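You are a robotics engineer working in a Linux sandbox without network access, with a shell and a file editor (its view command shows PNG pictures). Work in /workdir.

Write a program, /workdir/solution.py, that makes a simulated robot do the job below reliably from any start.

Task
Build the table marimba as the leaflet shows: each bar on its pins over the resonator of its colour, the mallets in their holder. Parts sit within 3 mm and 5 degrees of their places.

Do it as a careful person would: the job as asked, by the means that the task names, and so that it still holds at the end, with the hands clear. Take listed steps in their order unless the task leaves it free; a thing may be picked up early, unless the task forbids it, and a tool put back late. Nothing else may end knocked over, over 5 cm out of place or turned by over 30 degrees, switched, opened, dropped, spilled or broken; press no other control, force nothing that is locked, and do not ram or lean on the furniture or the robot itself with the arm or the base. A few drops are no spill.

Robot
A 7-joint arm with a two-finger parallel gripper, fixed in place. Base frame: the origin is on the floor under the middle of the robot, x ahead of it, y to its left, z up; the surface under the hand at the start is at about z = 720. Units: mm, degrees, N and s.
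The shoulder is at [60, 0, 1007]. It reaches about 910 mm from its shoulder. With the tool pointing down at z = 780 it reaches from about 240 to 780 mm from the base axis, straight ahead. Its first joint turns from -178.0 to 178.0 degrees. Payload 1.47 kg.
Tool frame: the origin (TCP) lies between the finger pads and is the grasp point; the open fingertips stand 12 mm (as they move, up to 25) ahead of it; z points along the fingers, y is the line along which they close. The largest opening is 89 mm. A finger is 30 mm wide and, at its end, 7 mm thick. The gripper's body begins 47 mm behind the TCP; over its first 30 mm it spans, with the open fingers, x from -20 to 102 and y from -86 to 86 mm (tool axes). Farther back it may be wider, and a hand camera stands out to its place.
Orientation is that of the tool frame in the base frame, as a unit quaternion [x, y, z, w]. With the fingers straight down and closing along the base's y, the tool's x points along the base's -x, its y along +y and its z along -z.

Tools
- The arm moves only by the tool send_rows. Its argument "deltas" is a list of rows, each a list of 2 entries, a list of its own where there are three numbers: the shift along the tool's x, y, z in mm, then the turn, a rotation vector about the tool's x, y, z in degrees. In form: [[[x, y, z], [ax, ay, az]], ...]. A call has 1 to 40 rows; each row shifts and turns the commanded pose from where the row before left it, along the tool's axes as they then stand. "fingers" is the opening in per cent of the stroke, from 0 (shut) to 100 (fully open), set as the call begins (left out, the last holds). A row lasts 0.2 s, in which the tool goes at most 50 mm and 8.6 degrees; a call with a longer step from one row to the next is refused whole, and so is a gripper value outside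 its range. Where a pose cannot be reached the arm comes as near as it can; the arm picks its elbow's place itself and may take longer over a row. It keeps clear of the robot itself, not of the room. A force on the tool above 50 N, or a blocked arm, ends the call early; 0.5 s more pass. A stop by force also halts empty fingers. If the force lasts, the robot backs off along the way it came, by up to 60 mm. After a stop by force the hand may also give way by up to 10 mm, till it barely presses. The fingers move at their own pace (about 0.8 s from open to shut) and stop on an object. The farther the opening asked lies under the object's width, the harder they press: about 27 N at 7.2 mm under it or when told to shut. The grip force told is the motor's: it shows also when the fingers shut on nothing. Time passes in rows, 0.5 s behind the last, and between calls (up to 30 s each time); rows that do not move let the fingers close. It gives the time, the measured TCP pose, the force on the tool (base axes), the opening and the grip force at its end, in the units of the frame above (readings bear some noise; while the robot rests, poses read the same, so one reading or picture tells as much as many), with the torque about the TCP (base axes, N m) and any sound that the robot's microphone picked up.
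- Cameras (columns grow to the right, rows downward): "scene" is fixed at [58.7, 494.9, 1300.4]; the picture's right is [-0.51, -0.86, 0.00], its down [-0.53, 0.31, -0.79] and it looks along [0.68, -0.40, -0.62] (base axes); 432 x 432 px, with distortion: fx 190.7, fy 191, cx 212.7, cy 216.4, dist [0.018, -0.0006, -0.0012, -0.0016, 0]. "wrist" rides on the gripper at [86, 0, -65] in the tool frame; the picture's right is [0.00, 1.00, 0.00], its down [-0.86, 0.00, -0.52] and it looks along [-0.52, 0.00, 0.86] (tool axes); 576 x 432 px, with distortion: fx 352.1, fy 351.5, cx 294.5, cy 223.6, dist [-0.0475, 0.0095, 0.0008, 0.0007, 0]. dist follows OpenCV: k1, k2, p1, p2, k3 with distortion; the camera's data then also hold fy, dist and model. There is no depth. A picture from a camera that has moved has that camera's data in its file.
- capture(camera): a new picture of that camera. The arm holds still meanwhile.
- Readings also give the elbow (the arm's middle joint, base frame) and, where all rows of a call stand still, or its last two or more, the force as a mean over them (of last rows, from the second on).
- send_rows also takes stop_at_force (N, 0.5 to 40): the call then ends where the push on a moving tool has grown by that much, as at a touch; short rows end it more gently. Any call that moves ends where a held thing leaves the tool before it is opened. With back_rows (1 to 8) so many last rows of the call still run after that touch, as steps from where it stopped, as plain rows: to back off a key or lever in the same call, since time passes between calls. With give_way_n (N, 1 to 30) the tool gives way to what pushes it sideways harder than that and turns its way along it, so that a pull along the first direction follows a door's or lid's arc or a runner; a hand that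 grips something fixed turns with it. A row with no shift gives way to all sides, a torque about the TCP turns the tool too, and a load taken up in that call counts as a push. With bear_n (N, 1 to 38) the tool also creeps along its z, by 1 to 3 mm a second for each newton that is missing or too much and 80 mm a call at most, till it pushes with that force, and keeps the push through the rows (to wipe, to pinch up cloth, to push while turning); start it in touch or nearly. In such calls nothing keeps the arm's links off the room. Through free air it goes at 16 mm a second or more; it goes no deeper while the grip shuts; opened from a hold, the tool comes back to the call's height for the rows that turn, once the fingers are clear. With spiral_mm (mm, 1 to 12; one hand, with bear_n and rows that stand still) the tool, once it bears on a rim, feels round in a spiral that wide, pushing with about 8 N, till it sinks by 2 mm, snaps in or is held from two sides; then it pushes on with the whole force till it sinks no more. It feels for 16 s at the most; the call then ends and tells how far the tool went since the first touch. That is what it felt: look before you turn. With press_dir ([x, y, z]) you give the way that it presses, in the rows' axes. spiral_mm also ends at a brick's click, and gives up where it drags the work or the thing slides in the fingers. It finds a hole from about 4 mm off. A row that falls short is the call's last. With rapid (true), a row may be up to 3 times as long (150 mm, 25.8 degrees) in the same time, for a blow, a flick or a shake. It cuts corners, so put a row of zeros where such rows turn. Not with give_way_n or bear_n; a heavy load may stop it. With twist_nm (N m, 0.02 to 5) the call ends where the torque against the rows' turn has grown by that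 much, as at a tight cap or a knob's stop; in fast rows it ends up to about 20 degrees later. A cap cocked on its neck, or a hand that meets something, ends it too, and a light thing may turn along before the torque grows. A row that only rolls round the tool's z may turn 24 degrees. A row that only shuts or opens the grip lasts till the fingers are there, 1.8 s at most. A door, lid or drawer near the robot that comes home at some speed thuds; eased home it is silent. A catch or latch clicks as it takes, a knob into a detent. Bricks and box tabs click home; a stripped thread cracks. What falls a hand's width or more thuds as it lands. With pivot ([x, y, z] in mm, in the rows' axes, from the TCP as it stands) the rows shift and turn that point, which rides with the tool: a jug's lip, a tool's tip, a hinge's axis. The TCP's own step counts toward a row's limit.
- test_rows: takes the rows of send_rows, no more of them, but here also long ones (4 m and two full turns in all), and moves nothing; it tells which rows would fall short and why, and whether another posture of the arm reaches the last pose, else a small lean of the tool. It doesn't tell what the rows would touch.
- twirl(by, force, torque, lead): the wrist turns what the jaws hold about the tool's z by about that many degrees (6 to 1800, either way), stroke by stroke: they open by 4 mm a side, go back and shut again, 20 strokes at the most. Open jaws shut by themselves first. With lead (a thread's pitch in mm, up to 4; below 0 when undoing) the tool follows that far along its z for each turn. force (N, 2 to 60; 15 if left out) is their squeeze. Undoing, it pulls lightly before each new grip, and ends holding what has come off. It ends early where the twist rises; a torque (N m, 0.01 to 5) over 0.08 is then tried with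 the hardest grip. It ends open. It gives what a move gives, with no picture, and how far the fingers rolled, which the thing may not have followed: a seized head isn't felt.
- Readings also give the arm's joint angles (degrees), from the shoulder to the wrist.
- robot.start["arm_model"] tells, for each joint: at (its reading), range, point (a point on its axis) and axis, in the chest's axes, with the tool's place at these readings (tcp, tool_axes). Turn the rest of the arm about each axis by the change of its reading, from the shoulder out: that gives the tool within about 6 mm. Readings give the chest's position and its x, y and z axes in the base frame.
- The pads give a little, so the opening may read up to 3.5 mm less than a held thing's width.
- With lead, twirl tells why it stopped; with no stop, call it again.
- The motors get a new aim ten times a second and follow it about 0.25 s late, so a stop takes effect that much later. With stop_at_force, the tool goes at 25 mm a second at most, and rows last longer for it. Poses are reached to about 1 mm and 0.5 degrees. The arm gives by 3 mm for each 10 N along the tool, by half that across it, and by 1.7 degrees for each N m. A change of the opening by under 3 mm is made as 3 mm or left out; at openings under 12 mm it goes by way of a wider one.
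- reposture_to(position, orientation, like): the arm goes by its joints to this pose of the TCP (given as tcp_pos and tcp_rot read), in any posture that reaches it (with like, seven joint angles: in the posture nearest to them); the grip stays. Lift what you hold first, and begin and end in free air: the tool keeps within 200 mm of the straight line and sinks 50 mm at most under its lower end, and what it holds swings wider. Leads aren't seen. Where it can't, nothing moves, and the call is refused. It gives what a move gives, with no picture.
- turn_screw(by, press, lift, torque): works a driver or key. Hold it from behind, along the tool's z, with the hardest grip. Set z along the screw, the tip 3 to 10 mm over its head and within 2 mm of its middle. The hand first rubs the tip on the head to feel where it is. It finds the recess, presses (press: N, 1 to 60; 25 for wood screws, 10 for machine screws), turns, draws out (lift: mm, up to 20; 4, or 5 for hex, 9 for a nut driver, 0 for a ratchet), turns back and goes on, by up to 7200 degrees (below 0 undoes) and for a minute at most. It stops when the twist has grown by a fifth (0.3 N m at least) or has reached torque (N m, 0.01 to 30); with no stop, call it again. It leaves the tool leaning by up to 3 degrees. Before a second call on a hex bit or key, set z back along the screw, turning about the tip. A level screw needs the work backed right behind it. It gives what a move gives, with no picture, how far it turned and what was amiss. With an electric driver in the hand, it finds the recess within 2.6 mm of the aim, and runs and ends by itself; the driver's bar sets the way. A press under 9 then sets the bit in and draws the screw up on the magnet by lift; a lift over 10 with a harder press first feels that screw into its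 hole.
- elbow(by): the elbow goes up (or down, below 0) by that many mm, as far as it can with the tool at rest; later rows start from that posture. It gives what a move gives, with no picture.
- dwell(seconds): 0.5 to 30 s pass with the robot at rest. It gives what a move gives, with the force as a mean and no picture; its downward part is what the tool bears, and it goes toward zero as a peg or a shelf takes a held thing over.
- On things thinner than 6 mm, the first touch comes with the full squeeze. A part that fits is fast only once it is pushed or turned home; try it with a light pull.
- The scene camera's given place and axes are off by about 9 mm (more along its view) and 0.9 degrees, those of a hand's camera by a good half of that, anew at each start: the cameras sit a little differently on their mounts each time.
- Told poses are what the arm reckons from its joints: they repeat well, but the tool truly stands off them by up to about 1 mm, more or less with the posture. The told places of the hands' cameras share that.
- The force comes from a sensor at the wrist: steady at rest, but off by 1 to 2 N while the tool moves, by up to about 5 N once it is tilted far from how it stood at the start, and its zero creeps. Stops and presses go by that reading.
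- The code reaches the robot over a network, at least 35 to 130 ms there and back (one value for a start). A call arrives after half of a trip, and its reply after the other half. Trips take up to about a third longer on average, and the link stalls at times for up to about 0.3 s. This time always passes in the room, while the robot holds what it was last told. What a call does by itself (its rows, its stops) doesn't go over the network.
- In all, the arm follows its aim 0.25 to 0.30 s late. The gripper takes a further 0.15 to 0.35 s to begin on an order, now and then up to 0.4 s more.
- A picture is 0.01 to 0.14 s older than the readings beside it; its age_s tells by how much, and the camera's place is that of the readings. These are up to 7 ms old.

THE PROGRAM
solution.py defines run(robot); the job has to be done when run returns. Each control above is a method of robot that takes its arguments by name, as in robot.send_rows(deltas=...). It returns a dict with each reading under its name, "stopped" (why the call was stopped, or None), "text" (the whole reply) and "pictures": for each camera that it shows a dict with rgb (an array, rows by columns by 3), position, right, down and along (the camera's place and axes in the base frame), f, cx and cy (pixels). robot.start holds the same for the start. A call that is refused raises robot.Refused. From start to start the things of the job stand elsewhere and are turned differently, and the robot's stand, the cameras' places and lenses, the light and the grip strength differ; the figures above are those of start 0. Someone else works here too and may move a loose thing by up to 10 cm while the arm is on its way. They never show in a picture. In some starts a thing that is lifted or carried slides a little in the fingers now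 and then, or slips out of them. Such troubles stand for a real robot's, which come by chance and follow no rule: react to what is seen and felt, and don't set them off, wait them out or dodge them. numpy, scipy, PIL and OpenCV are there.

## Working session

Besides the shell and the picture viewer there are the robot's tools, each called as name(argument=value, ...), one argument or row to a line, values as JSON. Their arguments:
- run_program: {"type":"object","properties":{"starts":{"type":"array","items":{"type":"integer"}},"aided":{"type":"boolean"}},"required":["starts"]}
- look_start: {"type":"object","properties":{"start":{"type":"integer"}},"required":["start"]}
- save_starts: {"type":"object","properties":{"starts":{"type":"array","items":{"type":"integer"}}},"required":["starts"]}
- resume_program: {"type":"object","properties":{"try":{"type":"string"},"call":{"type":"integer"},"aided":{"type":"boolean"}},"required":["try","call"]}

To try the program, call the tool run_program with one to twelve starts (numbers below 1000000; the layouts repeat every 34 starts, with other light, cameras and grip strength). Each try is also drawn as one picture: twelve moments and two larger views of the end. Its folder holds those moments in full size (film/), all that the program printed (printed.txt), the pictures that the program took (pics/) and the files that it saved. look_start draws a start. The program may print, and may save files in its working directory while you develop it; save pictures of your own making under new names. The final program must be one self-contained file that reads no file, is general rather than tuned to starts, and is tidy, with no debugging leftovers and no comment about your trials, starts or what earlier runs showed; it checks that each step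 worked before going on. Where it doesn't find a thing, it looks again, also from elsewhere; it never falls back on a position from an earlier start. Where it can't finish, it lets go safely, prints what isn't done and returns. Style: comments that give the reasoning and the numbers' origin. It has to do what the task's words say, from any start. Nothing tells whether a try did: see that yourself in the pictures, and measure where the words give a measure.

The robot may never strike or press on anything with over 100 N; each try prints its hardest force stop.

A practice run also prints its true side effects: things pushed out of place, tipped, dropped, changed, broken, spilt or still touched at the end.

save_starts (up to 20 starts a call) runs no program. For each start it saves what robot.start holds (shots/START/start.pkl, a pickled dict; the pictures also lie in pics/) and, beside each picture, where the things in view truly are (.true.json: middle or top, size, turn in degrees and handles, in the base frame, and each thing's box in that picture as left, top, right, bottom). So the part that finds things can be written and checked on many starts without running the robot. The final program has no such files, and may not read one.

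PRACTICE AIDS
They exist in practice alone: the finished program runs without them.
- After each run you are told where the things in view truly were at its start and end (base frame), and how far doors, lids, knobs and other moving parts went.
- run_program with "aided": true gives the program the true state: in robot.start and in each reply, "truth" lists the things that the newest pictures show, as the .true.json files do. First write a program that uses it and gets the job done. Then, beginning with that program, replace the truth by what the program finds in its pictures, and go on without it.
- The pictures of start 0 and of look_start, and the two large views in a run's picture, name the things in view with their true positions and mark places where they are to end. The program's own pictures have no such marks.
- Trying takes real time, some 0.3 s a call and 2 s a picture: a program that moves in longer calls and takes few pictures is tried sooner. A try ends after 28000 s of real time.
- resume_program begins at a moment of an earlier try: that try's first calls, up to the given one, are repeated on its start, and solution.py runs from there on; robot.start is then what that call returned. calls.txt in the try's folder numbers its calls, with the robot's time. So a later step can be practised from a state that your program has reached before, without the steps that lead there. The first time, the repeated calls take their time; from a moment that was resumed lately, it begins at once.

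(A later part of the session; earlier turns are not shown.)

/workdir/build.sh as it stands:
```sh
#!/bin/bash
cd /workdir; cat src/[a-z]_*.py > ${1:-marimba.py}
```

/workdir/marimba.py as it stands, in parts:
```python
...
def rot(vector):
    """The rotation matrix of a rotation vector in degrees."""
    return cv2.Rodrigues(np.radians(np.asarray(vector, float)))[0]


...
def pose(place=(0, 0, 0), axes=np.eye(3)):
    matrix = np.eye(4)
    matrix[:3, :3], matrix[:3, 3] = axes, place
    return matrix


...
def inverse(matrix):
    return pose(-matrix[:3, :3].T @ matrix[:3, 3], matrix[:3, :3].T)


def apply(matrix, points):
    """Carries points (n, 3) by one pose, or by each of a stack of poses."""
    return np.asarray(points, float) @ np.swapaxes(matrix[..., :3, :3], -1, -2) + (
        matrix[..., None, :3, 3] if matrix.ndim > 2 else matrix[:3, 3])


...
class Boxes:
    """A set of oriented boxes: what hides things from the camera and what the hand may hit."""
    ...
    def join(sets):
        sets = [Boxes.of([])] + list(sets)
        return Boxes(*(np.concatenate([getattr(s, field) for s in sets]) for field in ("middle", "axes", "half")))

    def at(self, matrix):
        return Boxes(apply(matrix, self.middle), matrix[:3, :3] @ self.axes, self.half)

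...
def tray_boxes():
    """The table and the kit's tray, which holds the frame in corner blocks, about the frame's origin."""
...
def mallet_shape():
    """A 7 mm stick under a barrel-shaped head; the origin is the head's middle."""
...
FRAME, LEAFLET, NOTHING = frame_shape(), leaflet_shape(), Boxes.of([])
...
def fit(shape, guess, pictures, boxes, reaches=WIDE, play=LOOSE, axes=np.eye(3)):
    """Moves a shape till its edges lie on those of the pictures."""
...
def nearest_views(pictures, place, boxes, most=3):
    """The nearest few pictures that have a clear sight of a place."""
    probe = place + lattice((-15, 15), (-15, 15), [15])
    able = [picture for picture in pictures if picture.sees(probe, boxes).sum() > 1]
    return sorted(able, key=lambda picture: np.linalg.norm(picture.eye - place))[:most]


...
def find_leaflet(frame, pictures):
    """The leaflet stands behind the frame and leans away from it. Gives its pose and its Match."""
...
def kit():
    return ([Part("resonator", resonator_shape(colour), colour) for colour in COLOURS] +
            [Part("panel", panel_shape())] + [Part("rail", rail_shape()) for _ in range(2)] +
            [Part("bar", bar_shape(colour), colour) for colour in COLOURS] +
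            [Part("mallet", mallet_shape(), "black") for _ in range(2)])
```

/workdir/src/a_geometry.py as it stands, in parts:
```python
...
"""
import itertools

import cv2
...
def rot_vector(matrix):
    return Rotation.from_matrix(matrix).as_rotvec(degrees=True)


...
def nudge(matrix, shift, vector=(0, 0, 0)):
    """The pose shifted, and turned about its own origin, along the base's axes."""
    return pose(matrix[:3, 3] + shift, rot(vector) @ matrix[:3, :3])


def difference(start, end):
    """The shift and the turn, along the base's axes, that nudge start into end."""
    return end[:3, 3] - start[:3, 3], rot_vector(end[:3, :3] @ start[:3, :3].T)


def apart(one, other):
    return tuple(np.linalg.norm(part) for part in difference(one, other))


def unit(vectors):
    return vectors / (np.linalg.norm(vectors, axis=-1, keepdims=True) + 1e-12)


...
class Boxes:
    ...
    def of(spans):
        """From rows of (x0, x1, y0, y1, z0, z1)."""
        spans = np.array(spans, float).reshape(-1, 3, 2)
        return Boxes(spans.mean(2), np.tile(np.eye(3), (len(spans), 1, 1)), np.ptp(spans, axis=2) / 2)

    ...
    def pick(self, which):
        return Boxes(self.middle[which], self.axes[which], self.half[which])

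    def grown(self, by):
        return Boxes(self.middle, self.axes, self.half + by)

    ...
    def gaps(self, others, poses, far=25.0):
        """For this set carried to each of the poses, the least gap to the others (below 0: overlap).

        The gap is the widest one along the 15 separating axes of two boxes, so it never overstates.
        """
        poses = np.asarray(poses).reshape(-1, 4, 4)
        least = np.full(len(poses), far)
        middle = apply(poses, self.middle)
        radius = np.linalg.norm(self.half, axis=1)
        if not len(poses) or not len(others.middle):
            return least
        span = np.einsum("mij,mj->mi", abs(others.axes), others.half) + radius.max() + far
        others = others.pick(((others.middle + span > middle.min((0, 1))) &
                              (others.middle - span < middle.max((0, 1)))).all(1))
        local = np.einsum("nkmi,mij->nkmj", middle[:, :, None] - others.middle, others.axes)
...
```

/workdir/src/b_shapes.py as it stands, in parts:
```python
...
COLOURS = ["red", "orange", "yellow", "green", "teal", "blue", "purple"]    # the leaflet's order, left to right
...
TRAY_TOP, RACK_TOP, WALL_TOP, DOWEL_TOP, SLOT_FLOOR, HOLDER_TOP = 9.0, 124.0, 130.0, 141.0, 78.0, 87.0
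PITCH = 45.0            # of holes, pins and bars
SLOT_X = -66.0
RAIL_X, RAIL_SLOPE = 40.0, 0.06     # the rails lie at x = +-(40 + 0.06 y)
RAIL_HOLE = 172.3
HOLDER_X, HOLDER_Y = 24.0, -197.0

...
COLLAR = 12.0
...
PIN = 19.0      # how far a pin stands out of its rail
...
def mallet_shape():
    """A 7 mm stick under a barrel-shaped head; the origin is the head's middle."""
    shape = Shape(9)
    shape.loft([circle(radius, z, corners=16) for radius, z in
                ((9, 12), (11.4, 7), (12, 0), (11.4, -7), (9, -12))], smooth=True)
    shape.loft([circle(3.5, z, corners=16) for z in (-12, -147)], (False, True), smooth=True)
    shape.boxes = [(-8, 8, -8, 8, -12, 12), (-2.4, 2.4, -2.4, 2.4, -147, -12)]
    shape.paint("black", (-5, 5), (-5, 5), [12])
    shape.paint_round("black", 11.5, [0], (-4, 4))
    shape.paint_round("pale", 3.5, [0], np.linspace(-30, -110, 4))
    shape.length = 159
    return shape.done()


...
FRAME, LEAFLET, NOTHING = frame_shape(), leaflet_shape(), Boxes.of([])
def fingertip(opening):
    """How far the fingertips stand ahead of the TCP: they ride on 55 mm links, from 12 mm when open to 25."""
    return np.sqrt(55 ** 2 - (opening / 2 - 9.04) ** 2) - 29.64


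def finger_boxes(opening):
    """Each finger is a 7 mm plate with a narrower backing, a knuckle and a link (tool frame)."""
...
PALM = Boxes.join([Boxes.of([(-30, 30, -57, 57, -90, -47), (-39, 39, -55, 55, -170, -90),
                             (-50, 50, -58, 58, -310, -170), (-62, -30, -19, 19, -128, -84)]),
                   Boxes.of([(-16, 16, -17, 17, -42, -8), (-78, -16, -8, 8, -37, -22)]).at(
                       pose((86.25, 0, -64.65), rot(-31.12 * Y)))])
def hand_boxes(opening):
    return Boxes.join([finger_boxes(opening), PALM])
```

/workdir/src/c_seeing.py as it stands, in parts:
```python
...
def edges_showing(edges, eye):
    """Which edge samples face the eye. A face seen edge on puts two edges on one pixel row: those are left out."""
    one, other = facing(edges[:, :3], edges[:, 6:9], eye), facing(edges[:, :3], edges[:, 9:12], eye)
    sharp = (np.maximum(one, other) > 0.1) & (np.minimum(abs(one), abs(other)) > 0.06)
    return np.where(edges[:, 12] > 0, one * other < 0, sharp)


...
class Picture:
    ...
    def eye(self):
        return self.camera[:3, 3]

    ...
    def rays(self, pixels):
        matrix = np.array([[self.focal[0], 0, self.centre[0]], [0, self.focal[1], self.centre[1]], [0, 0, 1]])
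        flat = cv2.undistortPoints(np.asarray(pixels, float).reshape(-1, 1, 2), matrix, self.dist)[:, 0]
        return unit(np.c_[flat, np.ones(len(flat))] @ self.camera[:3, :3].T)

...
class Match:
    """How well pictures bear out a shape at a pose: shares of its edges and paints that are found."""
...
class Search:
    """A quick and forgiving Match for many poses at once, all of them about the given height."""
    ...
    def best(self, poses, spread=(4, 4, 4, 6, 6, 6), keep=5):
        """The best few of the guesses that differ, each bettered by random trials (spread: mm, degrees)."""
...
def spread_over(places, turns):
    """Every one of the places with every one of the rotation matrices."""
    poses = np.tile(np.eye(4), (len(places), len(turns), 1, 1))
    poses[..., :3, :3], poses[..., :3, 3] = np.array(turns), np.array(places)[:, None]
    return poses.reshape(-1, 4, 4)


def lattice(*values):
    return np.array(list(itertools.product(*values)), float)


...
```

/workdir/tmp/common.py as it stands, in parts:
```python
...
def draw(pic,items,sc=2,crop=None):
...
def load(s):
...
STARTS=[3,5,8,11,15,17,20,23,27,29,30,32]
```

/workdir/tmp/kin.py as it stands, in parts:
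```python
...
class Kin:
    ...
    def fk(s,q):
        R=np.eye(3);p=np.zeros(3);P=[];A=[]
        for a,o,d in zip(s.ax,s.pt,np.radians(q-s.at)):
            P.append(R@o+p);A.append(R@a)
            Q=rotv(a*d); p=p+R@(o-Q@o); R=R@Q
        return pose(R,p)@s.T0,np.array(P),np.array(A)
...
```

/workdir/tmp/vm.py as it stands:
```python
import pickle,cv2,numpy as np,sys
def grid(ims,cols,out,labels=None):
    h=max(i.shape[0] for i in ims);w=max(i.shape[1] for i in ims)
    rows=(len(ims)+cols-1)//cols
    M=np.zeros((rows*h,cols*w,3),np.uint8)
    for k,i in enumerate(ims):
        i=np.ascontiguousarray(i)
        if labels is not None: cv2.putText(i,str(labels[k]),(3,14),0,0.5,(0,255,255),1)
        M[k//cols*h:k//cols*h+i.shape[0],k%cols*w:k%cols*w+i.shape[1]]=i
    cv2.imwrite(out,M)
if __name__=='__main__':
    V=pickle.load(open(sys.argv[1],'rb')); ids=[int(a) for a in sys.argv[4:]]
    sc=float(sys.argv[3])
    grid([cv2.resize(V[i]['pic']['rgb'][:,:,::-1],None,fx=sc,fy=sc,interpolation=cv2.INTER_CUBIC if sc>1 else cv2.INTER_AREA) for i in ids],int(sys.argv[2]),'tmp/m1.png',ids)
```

View /workdir/tmp/o.png

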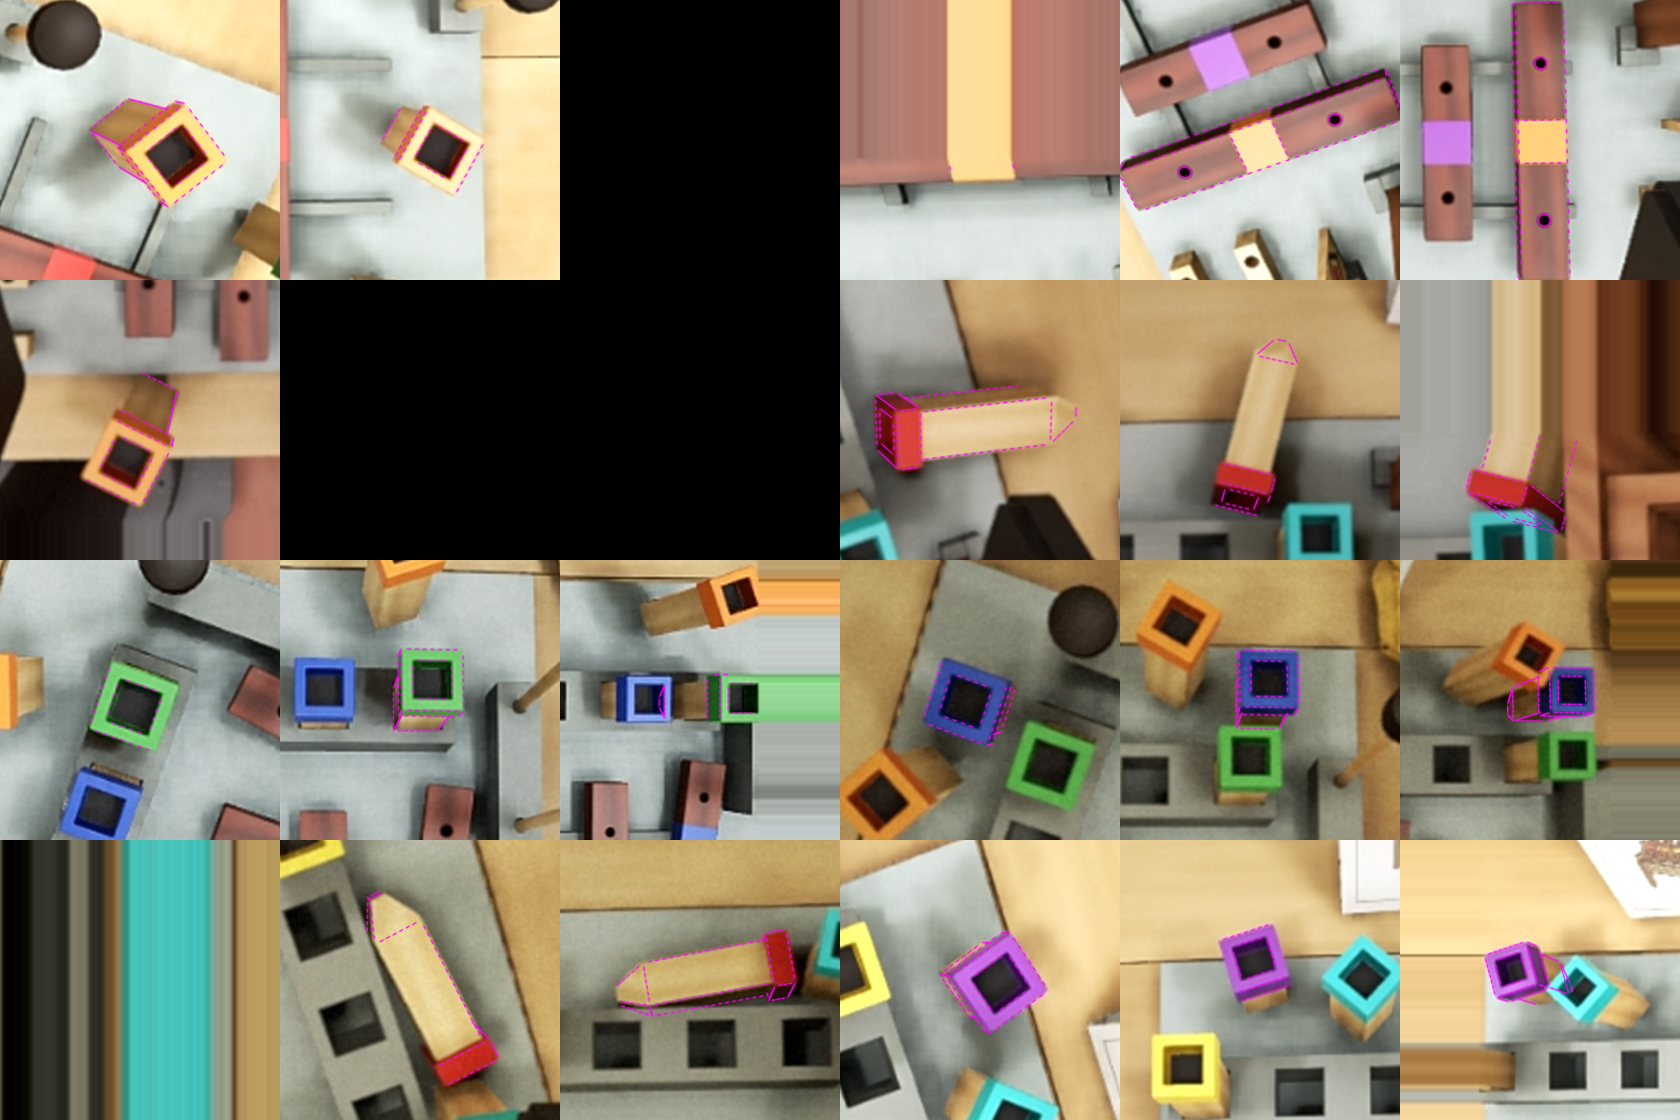

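```bash
cd /workdir; cat > tmp/t9.py <<'E'
from common import *
ims=[];S=mallet_shape()
for s in (5,15,27):
    D,P,T,E,tr=load(s)
    B=Boxes.join([FRAME.boxes.at(T),tray_boxes().at(T)])
    for x in (15,-55):
        g=T@pose((x,-430,156));V=nearest_views(P,g[:3,3],B,3)
        G=spread_over([g[:3,3]-147*Z],[rot((a,b,0)) for a,b in lattice(range(-6,7,2),range(-6,7,2))])@pose(147*Z)
        g=Search(S,V,B,876).best(G,(2,2,2,1,1,0),2)[0][0]
        a=fit(S,g,V,B,play=(8,8,8,10,10,.1));m=Match(S,a,V,B)
        print(s,apply(inverse(T),a[:3,3]),apply(inverse(T)@a,-147*Z),m.edges,m.paint,m.count)
        for p in V[:2]:
            ims.append(draw(p,[],5,(a[:3,3]-8*a[:3,2],130)));ims.append(draw(p,[(S,a)],5,(a[:3,3]-8*a[:3,2],130)))
grid(ims[:18],6,'tmp/o.png')
E
python tmp/t9.py
```

```text
5 [  14.62 -430.1   157.1 ] [  14.41 -430.07   10.1 ] 0.8805970149253731 0.9360758463541666 63
5 [ -57.26 -427.35  156.84] [ -55.16 -430.9     9.9 ] 0.8552631578947368 1.0 72
15 [  14.64 -429.74  157.39] [  13.2  -427.52   10.41] 0.9041095890410958 0.9620535714285714 69
15 [ -57.2  -426.99  157.1 ] [ -54.63 -429.6    10.15] 0.9078947368421053 0.6954549153645834 72
27 [  14.71 -429.67  157.3 ] [  13.64 -429.06   10.31] 0.9444444444444444 1.0 68
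27 [ -57.29 -432.79  156.86] [ -55.07 -430.3     9.9 ] 0.9135802469135802 0.999267578125 77
```

View /workdir/tmp/o.png

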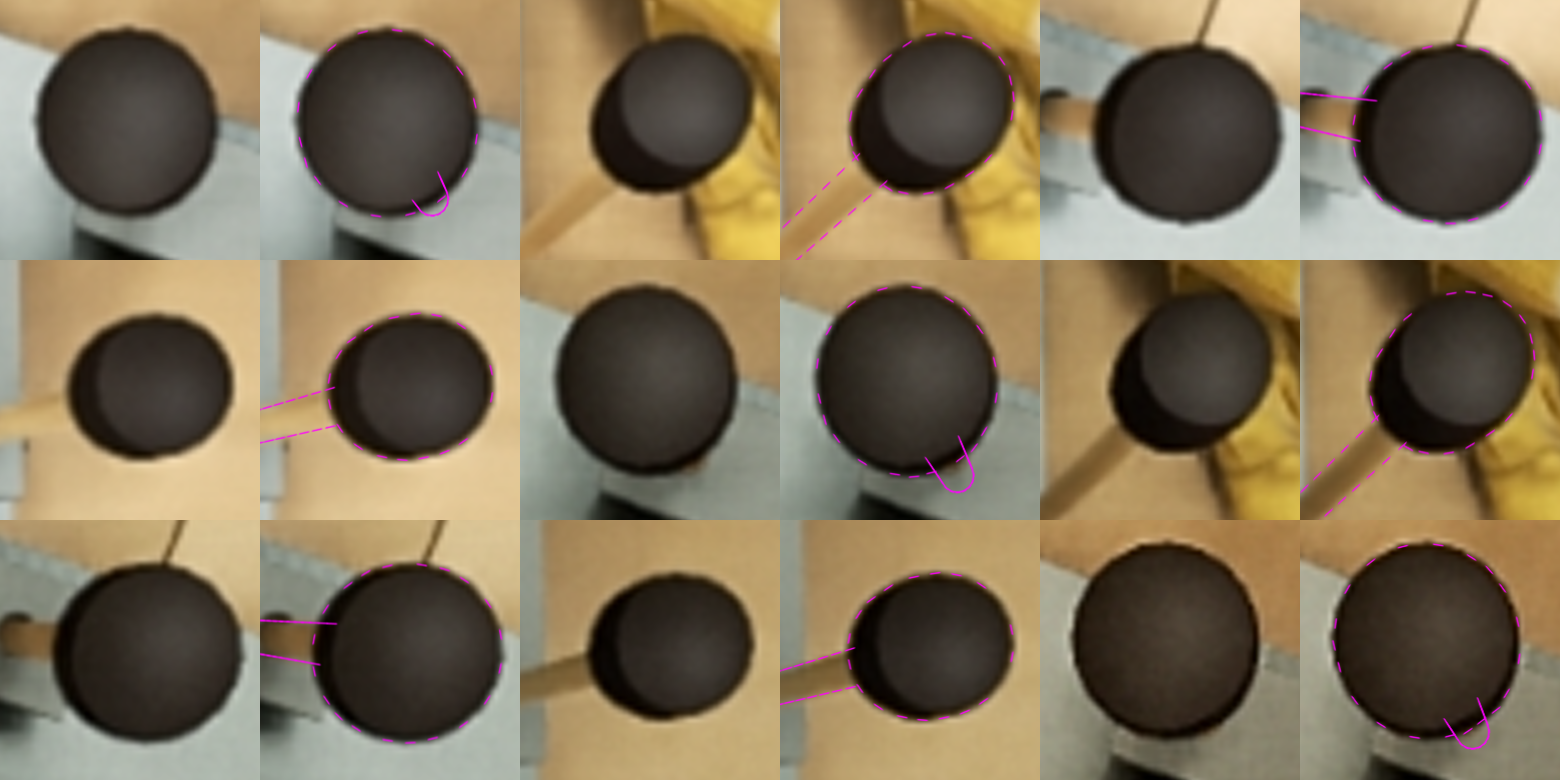

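```bash
cd /workdir; python - <<'E'
import pickle,numpy as np,sys
sys.path.insert(0,'tmp')
from kin import *
np.set_printoptions(precision=1,suppress=True)
S=pickle.load(open('shots/0/start.pkl','rb'))
print(S['arm_model']); print([k for k in S])
k=Kin(S)
for q in ([0,0,0,0,0,0,0],[0,20,0,90,0,70,0]):
    T,P,A=k.fk(np.array(q,float));print(T[:3],P,A,sep='\n')
for s in (1,2,3,9):
    S=pickle.load(open(f'shots/{s}/start.pkl','rb'));print(S['chest position'],S['chest axes'],S['tcp_pos'],S['joint angles'])
E
```

```text
{'at': [71.38, -31.94, -36.4, 118.09, -18.31, 88.61, -140.24], 'range': [[-175.0, 175.0], [-116.0, 118.0], [-175.0, 175.0], [-3.0, 181.0], [-175.0, 175.0], [-95.0, 178.0], [-175.0, 175.0]], 'point': [[60.0, 0.0, 0.0], [60.0, 0.0, 0.0], [10.5, -146.9, 248.6], [51.5, -122.8, 271.0], [331.5, 78.8, 336.4], [331.5, 78.8, 336.4], [389.9, 127.4, 239.4]], 'axis': [[0.0, 0.0, 1.0], [-0.9476, 0.3194, 0.0], [-0.1689, -0.5013, 0.8486], [-0.602, 0.7342, 0.3139], [0.7681, 0.6399, -0.0239], [-0.6401, 0.7683, -0.0001], [0.0003, 0.0001, -1.0]], 'slides': [False, False, False, False, False, False, False], 'tcp': [389.9, 127.4, 89.6], 'tool_axes': [[-1.0, -0.0006, -0.0003], [-0.0006, 1.0, 0.0001], [0.0003, 0.0001, -1.0]]}
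['stopped', 'text', 'time_s', 'tcp_pos', 'tcp_rot', 'force', 'torque', 'grip_width', 'grasp_force', 'joint angles', 'elbow', 'chest position', 'chest axes', 'pictures', 'arm_model']
[[  -1.     0.     0.   -41. ]
 [  -0.    -1.    -0.    -0.1]
 [   0.    -0.     1.  1889.4]]
[[  60.     0.  1007.1]
 [  60.     0.  1007.1]
 [  60.    -0.  1300.1]
 [ 112.5    0.  1300.1]
 [  35.    -0.  1642.6]
 [  35.    -0.  1642.6]
 [ -40.9   -0.1 1739.6]]
[[ 0.  0.  1.]
 [ 0.  1.  0.]
 [ 0. -0.  1.]
 [-0.  1.  0.]
 [-0. -0.  1.]
 [-0.  1.  0.]
 [ 0. -0.  1.]]
[[  1.   -0.   -0.  633.9]
 [ -0.   -1.    0.    0. ]
 [ -0.   -0.   -1.  973.3]]
[[  60.     0.  1007.1]
 [  60.     0.  1007.1]
 [ 160.2   -0.  1282.4]
 [ 209.6    0.  1264.4]
 [ 557.9    0.  1220.1]
 [ 557.9    0.  1220.1]
 [ 633.9   -0.  1123.1]]
[[ 0.   0.   1. ]
 [ 0.   1.   0. ]
 [ 0.3 -0.   0.9]
 [ 0.   1.   0. ]
 [ 0.9 -0.  -0.3]
 [ 0.   1.   0. ]
 [-0.   0.  -1. ]]
[0.1, 0.0, 1007.0] [[1.0, -0.0002, 0.0], [0.0002, 1.0, 0.0], [0.0, 0.0, 1.0]] [373.8, -229.9, 1124.4] [-35.7, -16.3, -0.4, 107.9, -0.1, 88.4, 143.9]
[-0.0, -0.1, 1007.0] [[1.0, 0.0, 0.0], [0.0, 1.0, 0.0], [0.0, 0.0, 1.0]] [373.9, -167.2, 1117.2] [-35.7, -23.0, 5.8, 114.7, 2.3, 88.2, 149.6]
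[-0.0, 0.1, 1007.1] [[1.0, -0.0002, 0.0], [0.0002, 1.0, 0.0], [0.0, 0.0, 1.0]] [336.5, 130.8, 1049.4] [61.4, -39.1, -26.0, 133.4, -16.3, 83.0, -137.1]
[0.0, -0.0, 1007.1] [[1.0, -0.0002, 0.0], [0.0002, 1.0, 0.0], [0.0, 0.0, 1.0]] [209.2, 288.2, 1130.5] [61.9, -28.1, 0.5, 116.5, 0.3, 91.5, -117.6]
```

```bash
cd /workdir; cat > tmp/t10.py <<'E'
from common import *
sift=cv2.SIFT_create(contrastThreshold=0.01)
ims=[]
for s in STARTS:
    D,P,T,E,tr=load(s)
    a,b=P[-1],P[-2]
    (ka,da),(kb,db)=[sift.detectAndCompute(cv2.cvtColor(p.rgb.astype(np.uint8),cv2.COLOR_RGB2GRAY),None) for p in(a,b)]
    M=[m for m,n in cv2.BFMatcher().knnMatch(da,db,k=2) if m.distance<.85*n.distance]
    ra=a.rays([ka[m.queryIdx].pt for m in M]);rb=b.rays([kb[m.trainIdx].pt for m in M]);out=[]
    for u,v in zip(ra,rb):
        t=np.linalg.lstsq(np.c_[u,-v],b.eye-a.eye,rcond=None)[0];p,q=a.eye+t[0]*u,b.eye+t[1]*v
        if np.linalg.norm(p-q)<1.5: out.append(apply(inverse(T),p))
    out=np.array(out);o=out[(out[:,1]<-455)&(out[:,2]>15)&(out[:,2]<250)]
    print(s,len(o),o[np.argsort(-o[:,2])[:3]].round().tolist())
    ims.append(a.rgb[:216,288:,::-1].astype(np.uint8))
grid(ims,6,'tmp/o.png')
E
python tmp/t10.py
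```

```text
3 12 [[148.0, -493.0, 48.0], [100.0, -486.0, 48.0], [163.0, -473.0, 45.0]]
5 26 [[94.0, -505.0, 58.0], [104.0, -489.0, 53.0], [99.0, -506.0, 52.0]]
8 26 [[129.0, -495.0, 72.0], [75.0, -494.0, 54.0], [104.0, -489.0, 53.0]]
11 23 [[75.0, -493.0, 56.0], [104.0, -490.0, 52.0], [115.0, -482.0, 43.0]]
15 25 [[81.0, -493.0, 56.0], [97.0, -504.0, 55.0], [102.0, -493.0, 54.0]]
17 17 [[75.0, -523.0, 67.0], [102.0, -491.0, 58.0], [96.0, -507.0, 55.0]]
20 22 [[132.0, -458.0, 98.0], [103.0, -492.0, 57.0], [104.0, -490.0, 52.0]]
23 26 [[78.0, -524.0, 71.0], [95.0, -506.0, 58.0], [81.0, -494.0, 56.0]]
27 16 [[97.0, -505.0, 54.0], [131.0, -475.0, 38.0], [161.0, -468.0, 37.0]]
29 21 [[76.0, -498.0, 61.0], [82.0, -494.0, 55.0], [104.0, -490.0, 52.0]]
30 22 [[96.0, -503.0, 56.0], [75.0, -494.0, 55.0], [165.0, -474.0, 43.0]]
32 17 [[104.0, -494.0, 50.0], [99.0, -486.0, 47.0], [153.0, -481.0, 38.0]]
```

View /workdir/tmp/o.png

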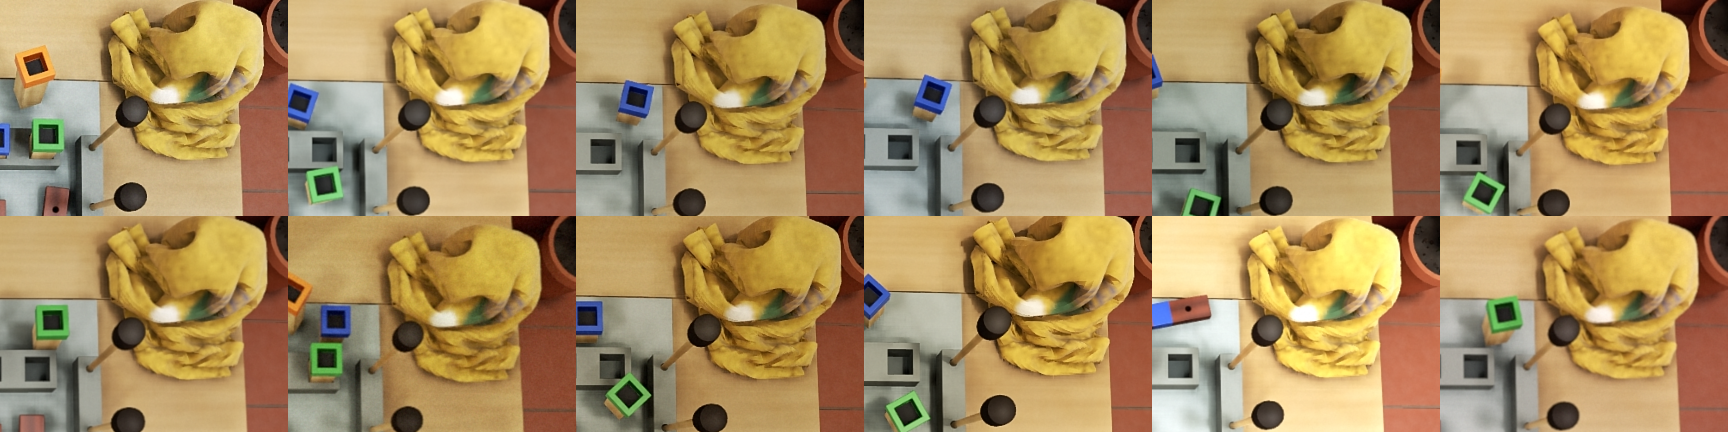

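```bash
cd /workdir; cat > src/e_arm.py <<'E'
# --------------------------------------------------------------------------------------------------- arm


class Trouble(Exception):
    """A step did not work out. The job looks again and tries anew."""


def between(start, end, share):
    shift, vector = difference(start, end)
    return nudge(start, share * shift, share * vector)


def raised(matrix, height):
    return nudge(matrix, height * Z)


class Arm:
    """The arm's kinematics, the pose last commanded (aim) and the latest readings."""

    def __init__(self, robot):
        self.robot, self.reading = robot, robot.start
        model, chest = robot.start["arm_model"], np.array(robot.start["chest position"])
        self.zero, self.points, self.axes = np.array(model["at"]), model["point"] + chest, unit(np.array(model["axis"]))
        self.tip = pose(model["tcp"] + chest, Rotation.from_matrix(np.transpose(model["tool_axes"])).as_matrix())
        # The model is good to 6 mm; near full stretch that is some 8 degrees of the elbow.
        self.limits = np.array(model["range"]) + np.outer((4, 4, 4, 9, 4, 4, 4), (1, -1))
        self.aim = self.tool

    @property
    def tool(self):
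        return pose(self.reading["tcp_pos"], Rotation.from_quat(self.reading["tcp_rot"]).as_matrix())

    @property
    def joints(self):
        return np.array(self.reading["joint angles"], float)

    @property
    def opening(self):
        return self.reading["grip_width"]

    def chain(self, joints):
        """The tool's pose, and a point on each joint's axis and its direction, at these joint angles."""
        carried, points, axes = np.eye(4), [], []
        for point, axis, by in zip(self.points, self.axes, joints - self.zero):
            points.append(apply(carried, point))
            axes.append(carried[:3, :3] @ axis)
            turned = rot(by * axis)
            carried = carried @ pose(point - turned @ point, turned)
        return carried @ self.tip, np.array(points), np.array(axes)

    def solve(self, target, joints):
        """Joint angles near the given ones that reach a pose, or None. The third joint, the spare one, stays."""
        joints = np.array(joints, float)
        for _ in range(30):
            tool, points, axes = self.chain(joints)
            shift, vector = difference(tool, target)
            error = np.r_[shift, 300 * np.radians(vector)]      # a turn counts as at a lever of 300 mm
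            if np.linalg.norm(error) < 1:
                return joints
            jacobian = np.c_[np.cross(axes, tool[:3, 3] - points), 300 * axes].T * (1, 1, 0, 1, 1, 1, 1)
            step = np.degrees(jacobian.T @ np.linalg.solve(jacobian @ jacobian.T + 100 * np.eye(6), error))
            joints += step * min(1, 25 / abs(step).max())
        return None

    def allows(self, joints):
        return joints is not None and (joints > self.limits[:, 0]).all() and (joints < self.limits[:, 1]).all()

    def posture(self, path):
        """The joint angles at each pose of a path that the arm can follow with its elbow up, or None."""
        target = path[0]
        wrist = apply(target, -247 * Z) - self.points[0]        # the wrist's joints lie 247 mm behind the TCP
        if np.linalg.norm(wrist) > 720:
            return None
        for swing in (0, 35, -35):
            joints = np.array([np.degrees(np.arctan2(wrist[1], wrist[0])) - swing / 3, 10, swing, 90, 0, 70, 0])
            roll = self.chain(joints)[0][:3, :3].T @ target[:3, :3]
            joints[6] = np.degrees(np.arctan2(roll[1, 0] - roll[0, 1], roll[0, 0] + roll[1, 1]))
            joints = self.solve(target, joints)
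            if joints is None:
                return None
            joints[6] = (joints[6] + 180) % 360 - 180
            along = [joints]
            while self.allows(along[-1]) and len(along) < len(path):
                along.append(self.solve(path[len(along)], along[-1]))
            if self.allows(along[-1]):
                return np.array(along)
        return None

    def forearm(self, joints):
        """A box round the forearm, which is some 110 mm thick."""
        _, points, axes = self.chain(joints)
        return Boxes.of([(-55, 55, -60, 60, -330, 50)]).at(
            pose(points[5], np.c_[np.cross(axes[5], axes[4]), axes[5], axes[4]]))

    def send(self, rows, **options):
        self.reading = self.robot.send_rows(deltas=rows, **options)
        return self.reading["stopped"]

    def slide(self, *targets, step=30.0, feel=None):
        """Goes in straight lines through poses, step mm a row. Says whether it got through.

        With feel it ends where the force has grown by that many N.
        """
        rows, at = [], self.aim
        for target in targets:
            far, turned = apart(at, target)
            count, start = max(1, int(np.ceil(max(far / step, turned / 6) - 0.01))), at
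            for share in np.arange(1, count + 1) / count:
                row = inverse(at) @ between(start, target, share)
                rows.append([row[:3, 3].tolist(), rot_vector(row[:3, :3]).tolist()])
                at = at @ row
        for first in range(0, len(rows), 40):
            if self.send(rows[first:first + 40], **({"stop_at_force": feel} if feel else {})):
                self.aim = self.tool
                return False
        self.aim = at
        return True

    def swing(self, target, joints):
        """Goes to a pose by the joints."""
        try:
            self.reading = self.robot.reposture_to(position=target[:3, 3].tolist(), like=joints.tolist(),
                                                   orientation=Rotation.from_matrix(target[:3, :3]).as_quat().tolist())
        except self.robot.Refused:
            return False
        self.aim = self.tool if self.reading["stopped"] else target
        return not self.reading["stopped"]

    def fingers(self, opening):
        """Sets the opening in mm; the stroke is 89 mm, and the fingers end 0.4 mm short of what is asked."""
        self.send([[[0, 0, 0], [0, 0, 0]]], fingers=float(np.clip((opening + 0.4) / 0.89, 0, 100)) if opening else 0)


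E
cat > src/f_grips.py <<'E'
# ------------------------------------------------------------------------------------------------- grips

STEEPEST = 66       # the tool's greatest tilt, in degrees: flatter, the hand meets the table
LOOK_BACK = 75      # how far back from a grip the camera looks at the part: it is then in the picture's middle
LIFT = 45           # takes a part out of the tray's deepest socket, 30 mm
LET_GO = 6          # the fingers open by this much to let go: 3 mm a side fits between collars, 13 mm apart


def grips_on(shape, block, across, anchors, depths):
    """Grips on two opposite faces of a block of a shape (a row for Boxes.of), which close along axis across.

    The fingertips pass each of the anchors by each of the depths, from all sides round that axis.
    Gives the width, the tool's poses in the part's frame and a cost that falls with the pads' hold.
    """
    block, closing = np.reshape(block, (3, 2)), np.eye(3)[across]
    width = np.ptp(block[across])
    square_on = np.c_[np.cross(closing, -Z), closing, -Z] if across < 2 else np.c_[Y, Z, X]
    turns = [square_on @ rot(tilt * Y) @ rot(flip * Z) for tilt in range(0, 360, 10) for flip in (0, 180)]
    offsets = lattice((-7, 0, 7), [0], np.array(depths) - fingertip(width))
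    holds = (spread_over(anchors, turns)[:, None] @ spread_over(offsets, [np.eye(3)])).reshape(-1, 4, 4)
    face = lattice(*([0] if axis == across else np.arange(low + 1, high, 2) for axis, (low, high) in enumerate(block)))
    local = np.einsum("nki,nij->nkj", face - holds[:, None, :3, 3], holds[:, :3, :3]) - fingertip(width) * Z
    touched = (abs(local[..., 0]) < 15) & (local[..., 2] < 0) & (local[..., 2] > -30)
    area = 4.0 * touched.sum(1) + 1e-6
    lever = np.linalg.norm(4 * touched @ face / area[:, None] - shape.corners.mean(0), axis=1)
    cost = 250 / area + (lever / 60) ** 2 + 0.1 * np.tile(abs(offsets[:, 0]) > 0, len(holds) // len(offsets))
    able = area > 90
    able[able] = hand_boxes(width + 1).gaps(shape.boxes, holds[able], 1) > 0
    return width, holds[able], cost[able]


def grips(part):
    """The families of grips on a part."""
    shape = part.shape
    if part.kind == "resonator":
        tube = (-13, 13, -13, 13, 20 - shape.length, -COLLAR)
        return ([grips_on(shape, (-16, 16, -16, 16, -COLLAR, 0), across, [-6 * Z], (0, 3, 6, 10)) for across in (0, 1)] +
                [grips_on(shape, tube, across, [-32 * Z, -48 * Z], (0, 6)) for across in (0, 1)])
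    if part.kind == "bar":
        half = shape.length / 2
        return [grips_on(shape, (-half, half, -14, 14, -6, 6), 1, np.outer((0, -18, 18, -36, 36), X), (-1, 1, 3))]
    if part.kind == "rail":
        return [grips_on(shape, (-184, 184, -7, 7, -7, 7), 1, np.outer((0, -40, 40), X), (1, 3.5))]
    if part.kind == "panel":
        board = (-169, 169, -3, 3, -24, 24)
        return [grips_on(shape, board, 1, np.outer((0, -40, 40), X), (-6, 0)),
                grips_on(shape, board, 2, [0 * X], (1,))]
    # A mallet is round: it is gripped along x, and turned about its shaft to give the other ways.
    return [grips_on(shape, (-12, 12, -12, 12, -12, 12), 0, [0 * Z], (6, 12))]


def seats(part, frame, rank):
    """The poses in which a part is in its place, all alike to the eye. rank tells twins apart."""
    side = (1, -1)[rank % 2]
    y = PITCH * (3 - COLOURS.index(part.colour)) if part.colour in COLOURS else 0
    place, yaw, symmetry = {
        "resonator": ((0, y, RACK_TOP + COLLAR), 0, 90),
        "panel": ((SLOT_X, 0, SLOT_FLOOR + 24), 90, 180),
        "rail": ((side * RAIL_X, 0, WALL_TOP + 7), 90 - side * np.degrees(np.arctan(RAIL_SLOPE)), 180),
        "bar": ((0, y, WALL_TOP + 14 + 6), 0, 180),
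        "mallet": ((side * HOLDER_X, HOLDER_Y, HOLDER_TOP - HOLDER_DEPTH + 147), 0, 30)}[part.kind]
    turns = [rot((yaw + more) * Z) @ rot(flip * X) for more in range(0, 360, symmetry)
             for flip in ((0, 180) if part.kind == "panel" else (0,))]
    return frame @ spread_over([place], turns)


def way_in(part):
    """How far a part goes down from where it first meets what takes it, to its seat."""
    return {"resonator": part.shape.length - COLLAR, "panel": WALL_TOP - SLOT_FLOOR, "rail": DOWEL_TOP - WALL_TOP,
            "bar": PIN, "mallet": HOLDER_DEPTH}[part.kind]


def tilts(poses):
    return np.degrees(np.arccos(np.clip(-poses[..., 2, 2], -1, 1)))


class Planner:
    """Chooses how to grip a part so that the hand is free where it takes it and where it puts it."""

    def __init__(self, arm, fixed, loose, unknown):
        self.arm, self.fixed, self.loose, self.unknown = arm, fixed, loose, unknown

    def crowding(self, paths, opening):
        """A cost for how near the hand comes to things along each path (n, k, 4, 4); infinite if too near.

        Poses are reached to a millimetre, which will do for the fingers beside fixed things. Loose things,
        which a touch topples, and the hand's bulk, which is less well known, get more room.
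        """
        fingers = finger_boxes(opening)
        hand = Boxes.join([fingers.pick(fingers.middle[:, 2] > -15), fingers.pick(fingers.middle[:, 2] <= -15).grown(2),
                           PALM.grown(3)])
        gaps = np.full((2, len(paths)), 20.0)
        for k in range(paths.shape[1]):
            for gap, boxes in zip(gaps, (self.fixed, self.loose)):
                able = (gaps[0] > 1.3) & (gaps[1] > 2.5)
                gap[able] = np.minimum(gap[able], hand.gaps(boxes, paths[able, k], 20))
        able = (gaps[0] > 1.3) & (gaps[1] > 2.5)
        cost = np.full(len(paths), np.inf)
        cost[able] = (1.5 * np.exp((1.3 - gaps[0, able]) / 2) + 3 * np.exp((2.5 - gaps[1, able]) / 4) +
                      0.5 * (hand.gaps(self.unknown, paths[able, 0], 1) < 0))
        return cost

    def strain(self, path):
        """A cost for the arm's posture along a path; infinite if it cannot follow it or the forearm hits."""
        joints = self.arm.posture(path)
        if joints is None or self.arm.forearm(joints[0]).gaps(Boxes.join([self.fixed, self.loose]), np.eye(4))[0] < 10:
            return np.inf
        spare = np.minimum(joints - self.arm.limits[:, 0], self.arm.limits[:, 1] - joints).min()
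        return np.exp(-spare / 8) + 0.3 * (joints[0, 6] / 170) ** 2 + abs(joints[0, 2]) / 70

    def takings(self, at, width, holds):
        """For each grip on a part at a pose: its path (grip, way down, way up), its cost and the best opening."""
        tools = at @ holds
        paths = np.stack([tools @ pose(-back * Z) for back in (0, LOOK_BACK / 3, 2 * LOOK_BACK / 3, LOOK_BACK)] +
                         [pose(up * Z) @ tools for up in (LIFT / 2, LIFT)], 1)
        cost, openings = np.where(tilts(tools) < STEEPEST, (tilts(tools) / 40) ** 2, np.inf), np.full(len(holds), 14.0)
        able = np.isfinite(cost)
        cost[able] += self.crowding(paths[able][:, [0, 4, 5]], width) / 2
        able = np.isfinite(cost)
        # Seven millimetres a side forgive any error of sight; where room is short, half of that will do.
        wide, narrow = (self.crowding(paths[able, :4], width + more) / 2 for more in (14, 7))
        cost[able] += np.minimum(wide, narrow + 0.5)
        openings[able] = np.where(wide < narrow + 0.5, 14, 7)
        return paths, cost, width + openings

    def puttings(self, goals, drops, rise, width, holds):
        """For each grip and each goal: the cost, and the least of the drops that leaves the fingers room."""
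        tools = goals[None] @ holds[:, None]
        cost, drop = np.full(tools.shape[:2], np.inf), np.zeros(tools.shape[:2])
        able = tilts(tools) < STEEPEST
        for height in drops:
            paths = np.stack([pose(up * Z) @ tools[able] for up in (height, height + 25, rise)], 1)
            trial = np.full_like(cost, np.inf)
            trial[able] = self.crowding(paths, width + LET_GO) + (tilts(tools[able]) / 40) ** 2 + (height > 0) + height / 8
            drop[trial < cost] = height
            cost = np.minimum(cost, trial)
        return cost, drop

    def choose(self, at, families, goals, drops, rise):
        """The cheapest Plan to bring a part from a pose (None: it is in the hand) to one of the goals, or None."""
        options = []
        for width, holds, cost in families:
            able = (tilts(goals[None] @ holds[:, None]) < STEEPEST).any(1)
            holds, cost = holds[able], cost[able]
            paths, openings = [None] * len(holds), np.zeros(len(holds))
            if at is not None:
                paths, taking, openings = self.takings(at, width, holds)
                cost = cost + taking
            able = np.argsort(cost)[:min(400, np.isfinite(cost).sum())]
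            putting, drop = self.puttings(goals, drops, rise, width, holds[able])
            for row, goal in zip(*np.nonzero(np.isfinite(putting))):
                k = able[row]
                options.append(Plan(cost[k] + putting[row, goal], width, openings[k], holds[k], paths[k], goals[goal],
                                    drop[row, goal]))
        best, strains = None, {}
        for plan in sorted(options, key=lambda option: option.cost)[:1500]:
            if best and plan.cost > best.cost - 0.1:
                break
            tool, cost = plan.goal @ plan.hold, plan.cost
            for path in ([] if at is None else [plan.path[[0, 3, 5]]]) + [np.array([tool, raised(tool, rise)])]:
                key = np.r_[path[0, :3, 3] / 12, path[0, :3, :3].ravel() * 20].round().tobytes()    # near poses share it
                if key not in strains and cost < np.inf:
                    strains[key] = self.strain(path)
                cost += strains.get(key, np.inf)
            if cost < (best.cost if best else np.inf):
                best = plan._replace(cost=cost)
        return best


Plan = collections.namedtuple("Plan", "cost width opening hold path goal drop")


E
python - <<'E'
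s=open('src/a_geometry.py').read()
s=s.replace("import itertools\n","import collections\nimport itertools\n")
open('src/a_geometry.py','w').write(s)
s=open('src/b_shapes.py').read()
s=s.replace("HOLDER_X, HOLDER_Y = 24.0, -197.0","HOLDER_X, HOLDER_Y, HOLDER_DEPTH = 24.0, -197.0, 29.0")
s=s.replace("shape.boxes = [(-8, 8, -8, 8, -12, 12), (-2.4","shape.boxes = [(-8, 8, -8, 8, -11.5, 11.5), (-11, 11, -4.5, 4.5, -7, 7), (-4.5, 4.5, -11, 11, -7, 7),\n                   (-2.4")
open('src/b_shapes.py','w').write(s)
s=open('src/c_seeing.py').read()
s=s.replace("sharp = (np.maximum(one, other) > 0.1) & (np.minimum(abs(one), abs(other)) > 0.06)","sharp = (np.maximum(one, other) > 0.1) & (abs(np.minimum(one, other) - 0.03) > 0.025)")
s=s.replace("A face seen edge on puts two edges on one pixel row: those are left out.","A face seen all but edge on blurs its two edges into one: they are left out.")
open('src/c_seeing.py','w').write(s)
E
./build.sh; cat > tmp/t11.py <<'E'
from common import *
class R: pass
K=kit();t=time.time();G={p.name:grips(p) for p in K};print('grips',time.time()-t,{k:[len(f[1]) for f in v] for k,v in G.items() if 'red' in k or ' ' not in k})
for s in (sys.argv[1:] or STARTS):
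    D,P,T,E,tr=load(s); gt=pickle.load(open(f'runs/007_start{s}/gt.pkl','rb'))
    r=R();r.start=D['start'];arm=Arm(r)
    L,_=find_leaflet(T,P[:1]+P[3:4]+P[-3:-2])
    k=0
    for p in K:
        p.done=False
        if p.kind=='rail': p.at=gt.get('rail%d'%k,T@pose((-244,-47,7),rot(90*Z)));k+=1
        elif p.kind=='mallet': p.at=T@pose((15-70*(k%2),-430,157));k+=1
        else: p.at=gt[p.name]
        if p.kind=='resonator' and p.at[2,2]>.95: p.at=nudge(p.at,0*Z,np.degrees(np.cross(p.at[:3,2],Z)))
    o=[];t=time.time()
    order=sorted(K[:7],key=lambda p:(p.at[2,2]<.9,-p.at[2,3]))+K[7:]
    for i,p in enumerate(order):
        fixed=Boxes.join([FRAME.boxes.at(T),tray_boxes().at(T),LEAFLET.boxes.at(L)]+[q.shape.boxes.at(q.at) for q in K if q.done])
        loose=Boxes.join([q.shape.boxes.at(q.at) for q in K if not q.done and q is not p])
        pl=Planner(arm,fixed,loose,NOTHING)
        S=seats(p,T,i)
        plan=pl.choose(p.at,G[p.name][:2],S,(0,5,10,15) if p.kind=='resonator' else (0,),way_in(p)+12)
        if plan is None: o.append(p.name+' NONE')
        elif plan.cost>3: o.append(f'{p.name} {plan.cost:.1f} t{tilts(p.at@plan.hold):.0f}/{tilts(plan.goal@plan.hold):.0f} d{plan.drop:.0f}')
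        p.at=S[0];p.done=True
    print(s,round(time.time()-t),o,flush=True)
E
export OMP_NUM_THREADS=1 OPENBLAS_NUM_THREADS=1; timeout 550 python tmp/t11.py
```

```text
grips 4.538554430007935 {'red resonator': [0, 0, 0, 0], 'panel': [0, 0], 'rail': [0], 'red bar': [0], 'mallet': [326]}
3 2 ['orange resonator NONE', 'green resonator NONE', 'teal resonator NONE', 'blue resonator NONE', 'purple resonator NONE', 'red resonator NONE', 'yellow resonator NONE', 'panel NONE', 'rail NONE', 'rail NONE', 'red bar NONE', 'orange bar NONE', 'yellow bar NONE', 'green bar NONE', 'teal bar NONE', 'blue bar NONE', 'purple bar NONE']
5 2 ['orange resonator NONE', 'green resonator NONE', 'teal resonator NONE', 'blue resonator NONE', 'purple resonator NONE', 'red resonator NONE', 'yellow resonator NONE', 'panel NONE', 'rail NONE', 'rail NONE', 'red bar NONE', 'orange bar NONE', 'yellow bar NONE', 'green bar NONE', 'teal bar NONE', 'blue bar NONE', 'purple bar NONE']
8 1 ['orange resonator NONE', 'yellow resonator NONE', 'green resonator NONE', 'teal resonator NONE', 'blue resonator NONE', 'purple resonator NONE', 'red resonator NONE', 'panel NONE', 'rail NONE', 'rail NONE', 'red bar NONE', 'orange bar NONE', 'yellow bar NONE', 'green bar NONE', 'teal bar NONE', 'blue bar NONE', 'purple bar NONE']
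11 2 ['red resonator NONE', 'orange resonator NONE', 'green resonator NONE', 'teal resonator NONE', 'blue resonator NONE', 'purple resonator NONE', 'yellow resonator NONE', 'panel NONE', 'rail NONE', 'rail NONE', 'red bar NONE', 'orange bar NONE', 'yellow bar NONE', 'green bar NONE', 'teal bar NONE', 'blue bar NONE', 'purple bar NONE']
15 2 ['red resonator NONE', 'orange resonator NONE', 'green resonator NONE', 'yellow resonator NONE', 'teal resonator NONE', 'blue resonator NONE', 'purple resonator NONE', 'panel NONE', 'rail NONE', 'rail NONE', 'red bar NONE', 'orange bar NONE', 'yellow bar NONE', 'green bar NONE', 'teal bar NONE', 'blue bar NONE', 'purple bar NONE']
17 2 ['orange resonator NONE', 'yellow resonator NONE', 'green resonator NONE', 'blue resonator NONE', 'purple resonator NONE', 'red resonator NONE', 'teal resonator NONE', 'panel NONE', 'rail NONE', 'rail NONE', 'red bar NONE', 'orange bar NONE', 'yellow bar NONE', 'green bar NONE', 'teal bar NONE', 'blue bar NONE', 'purple bar NONE']
20 2 ['red resonator NONE', 'orange resonator NONE', 'yellow resonator NONE', 'green resonator NONE', 'teal resonator NONE', 'blue resonator NONE', 'purple resonator NONE', 'panel NONE', 'rail NONE', 'rail NONE', 'red bar NONE', 'orange bar NONE', 'yellow bar NONE', 'green bar NONE', 'teal bar NONE', 'blue bar NONE', 'purple bar NONE']
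23 2 ['orange resonator NONE', 'yellow resonator NONE', 'green resonator NONE', 'teal resonator NONE', 'blue resonator NONE', 'red resonator NONE', 'purple resonator NONE', 'panel NONE', 'rail NONE', 'rail NONE', 'red bar NONE', 'orange bar NONE', 'yellow bar NONE', 'green bar NONE', 'teal bar NONE', 'blue bar NONE', 'purple bar NONE']
27 2 ['orange resonator NONE', 'yellow resonator NONE', 'green resonator NONE', 'teal resonator NONE', 'blue resonator NONE', 'purple resonator NONE', 'red resonator NONE', 'panel NONE', 'rail NONE', 'rail NONE', 'red bar NONE', 'orange bar NONE', 'yellow bar NONE', 'green bar NONE', 'teal bar NONE', 'blue bar NONE', 'purple bar NONE']
29 2 ['orange resonator NONE', 'yellow resonator NONE', 'green resonator NONE', 'teal resonator NONE', 'blue resonator NONE', 'red resonator NONE', 'purple resonator NONE', 'panel NONE', 'rail NONE', 'rail NONE', 'red bar NONE', 'orange bar NONE', 'yellow bar NONE', 'green bar NONE', 'teal bar NONE', 'blue bar NONE', 'purple bar NONE']
30 2 ['orange resonator NONE', 'yellow resonator NONE', 'green resonator NONE', 'teal resonator NONE', 'blue resonator NONE', 'purple resonator NONE', 'red resonator NONE', 'panel NONE', 'rail NONE', 'rail NONE', 'red bar NONE', 'orange bar NONE', 'yellow bar NONE', 'green bar NONE', 'teal bar NONE', 'blue bar NONE', 'purple bar NONE']
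32 2 ['yellow resonator NONE', 'orange resonator NONE', 'green resonator NONE', 'teal resonator NONE', 'blue resonator NONE', 'purple resonator NONE', 'red resonator NONE', 'panel NONE', 'rail NONE', 'rail NONE', 'red bar NONE', 'orange bar NONE', 'yellow bar NONE', 'green bar NONE', 'teal bar NONE', 'blue bar NONE', 'purple bar NONE']
```

```bash
cd /workdir; sed -i 's/least = np.full(len(poses), far)/least = np.full(len(poses), float(far))/' src/a_geometry.py; ./build.sh; export OMP_NUM_THREADS=1 OPENBLAS_NUM_THREADS=1; timeout 560 python tmp/t11.py 3 8 29 17
```

```text
grips 4.392392635345459 {'red resonator': [704, 704, 508, 508], 'panel': [628, 80], 'rail': [628], 'red bar': [2616], 'mallet': [326]}
3 14 ['red resonator NONE', 'yellow resonator NONE']
8 17 ['yellow resonator 5.6 t30/30 d10', 'blue resonator 3.1 t10/10 d0', 'red resonator NONE', 'teal bar 5.3 t43/30 d0']
29 15 ['red resonator NONE', 'purple resonator NONE']
17 15 ['green resonator 4.9 t30/30 d0', 'red resonator NONE', 'teal resonator NONE', 'rail NONE', 'blue bar 3.1 t20/0 d0']
```

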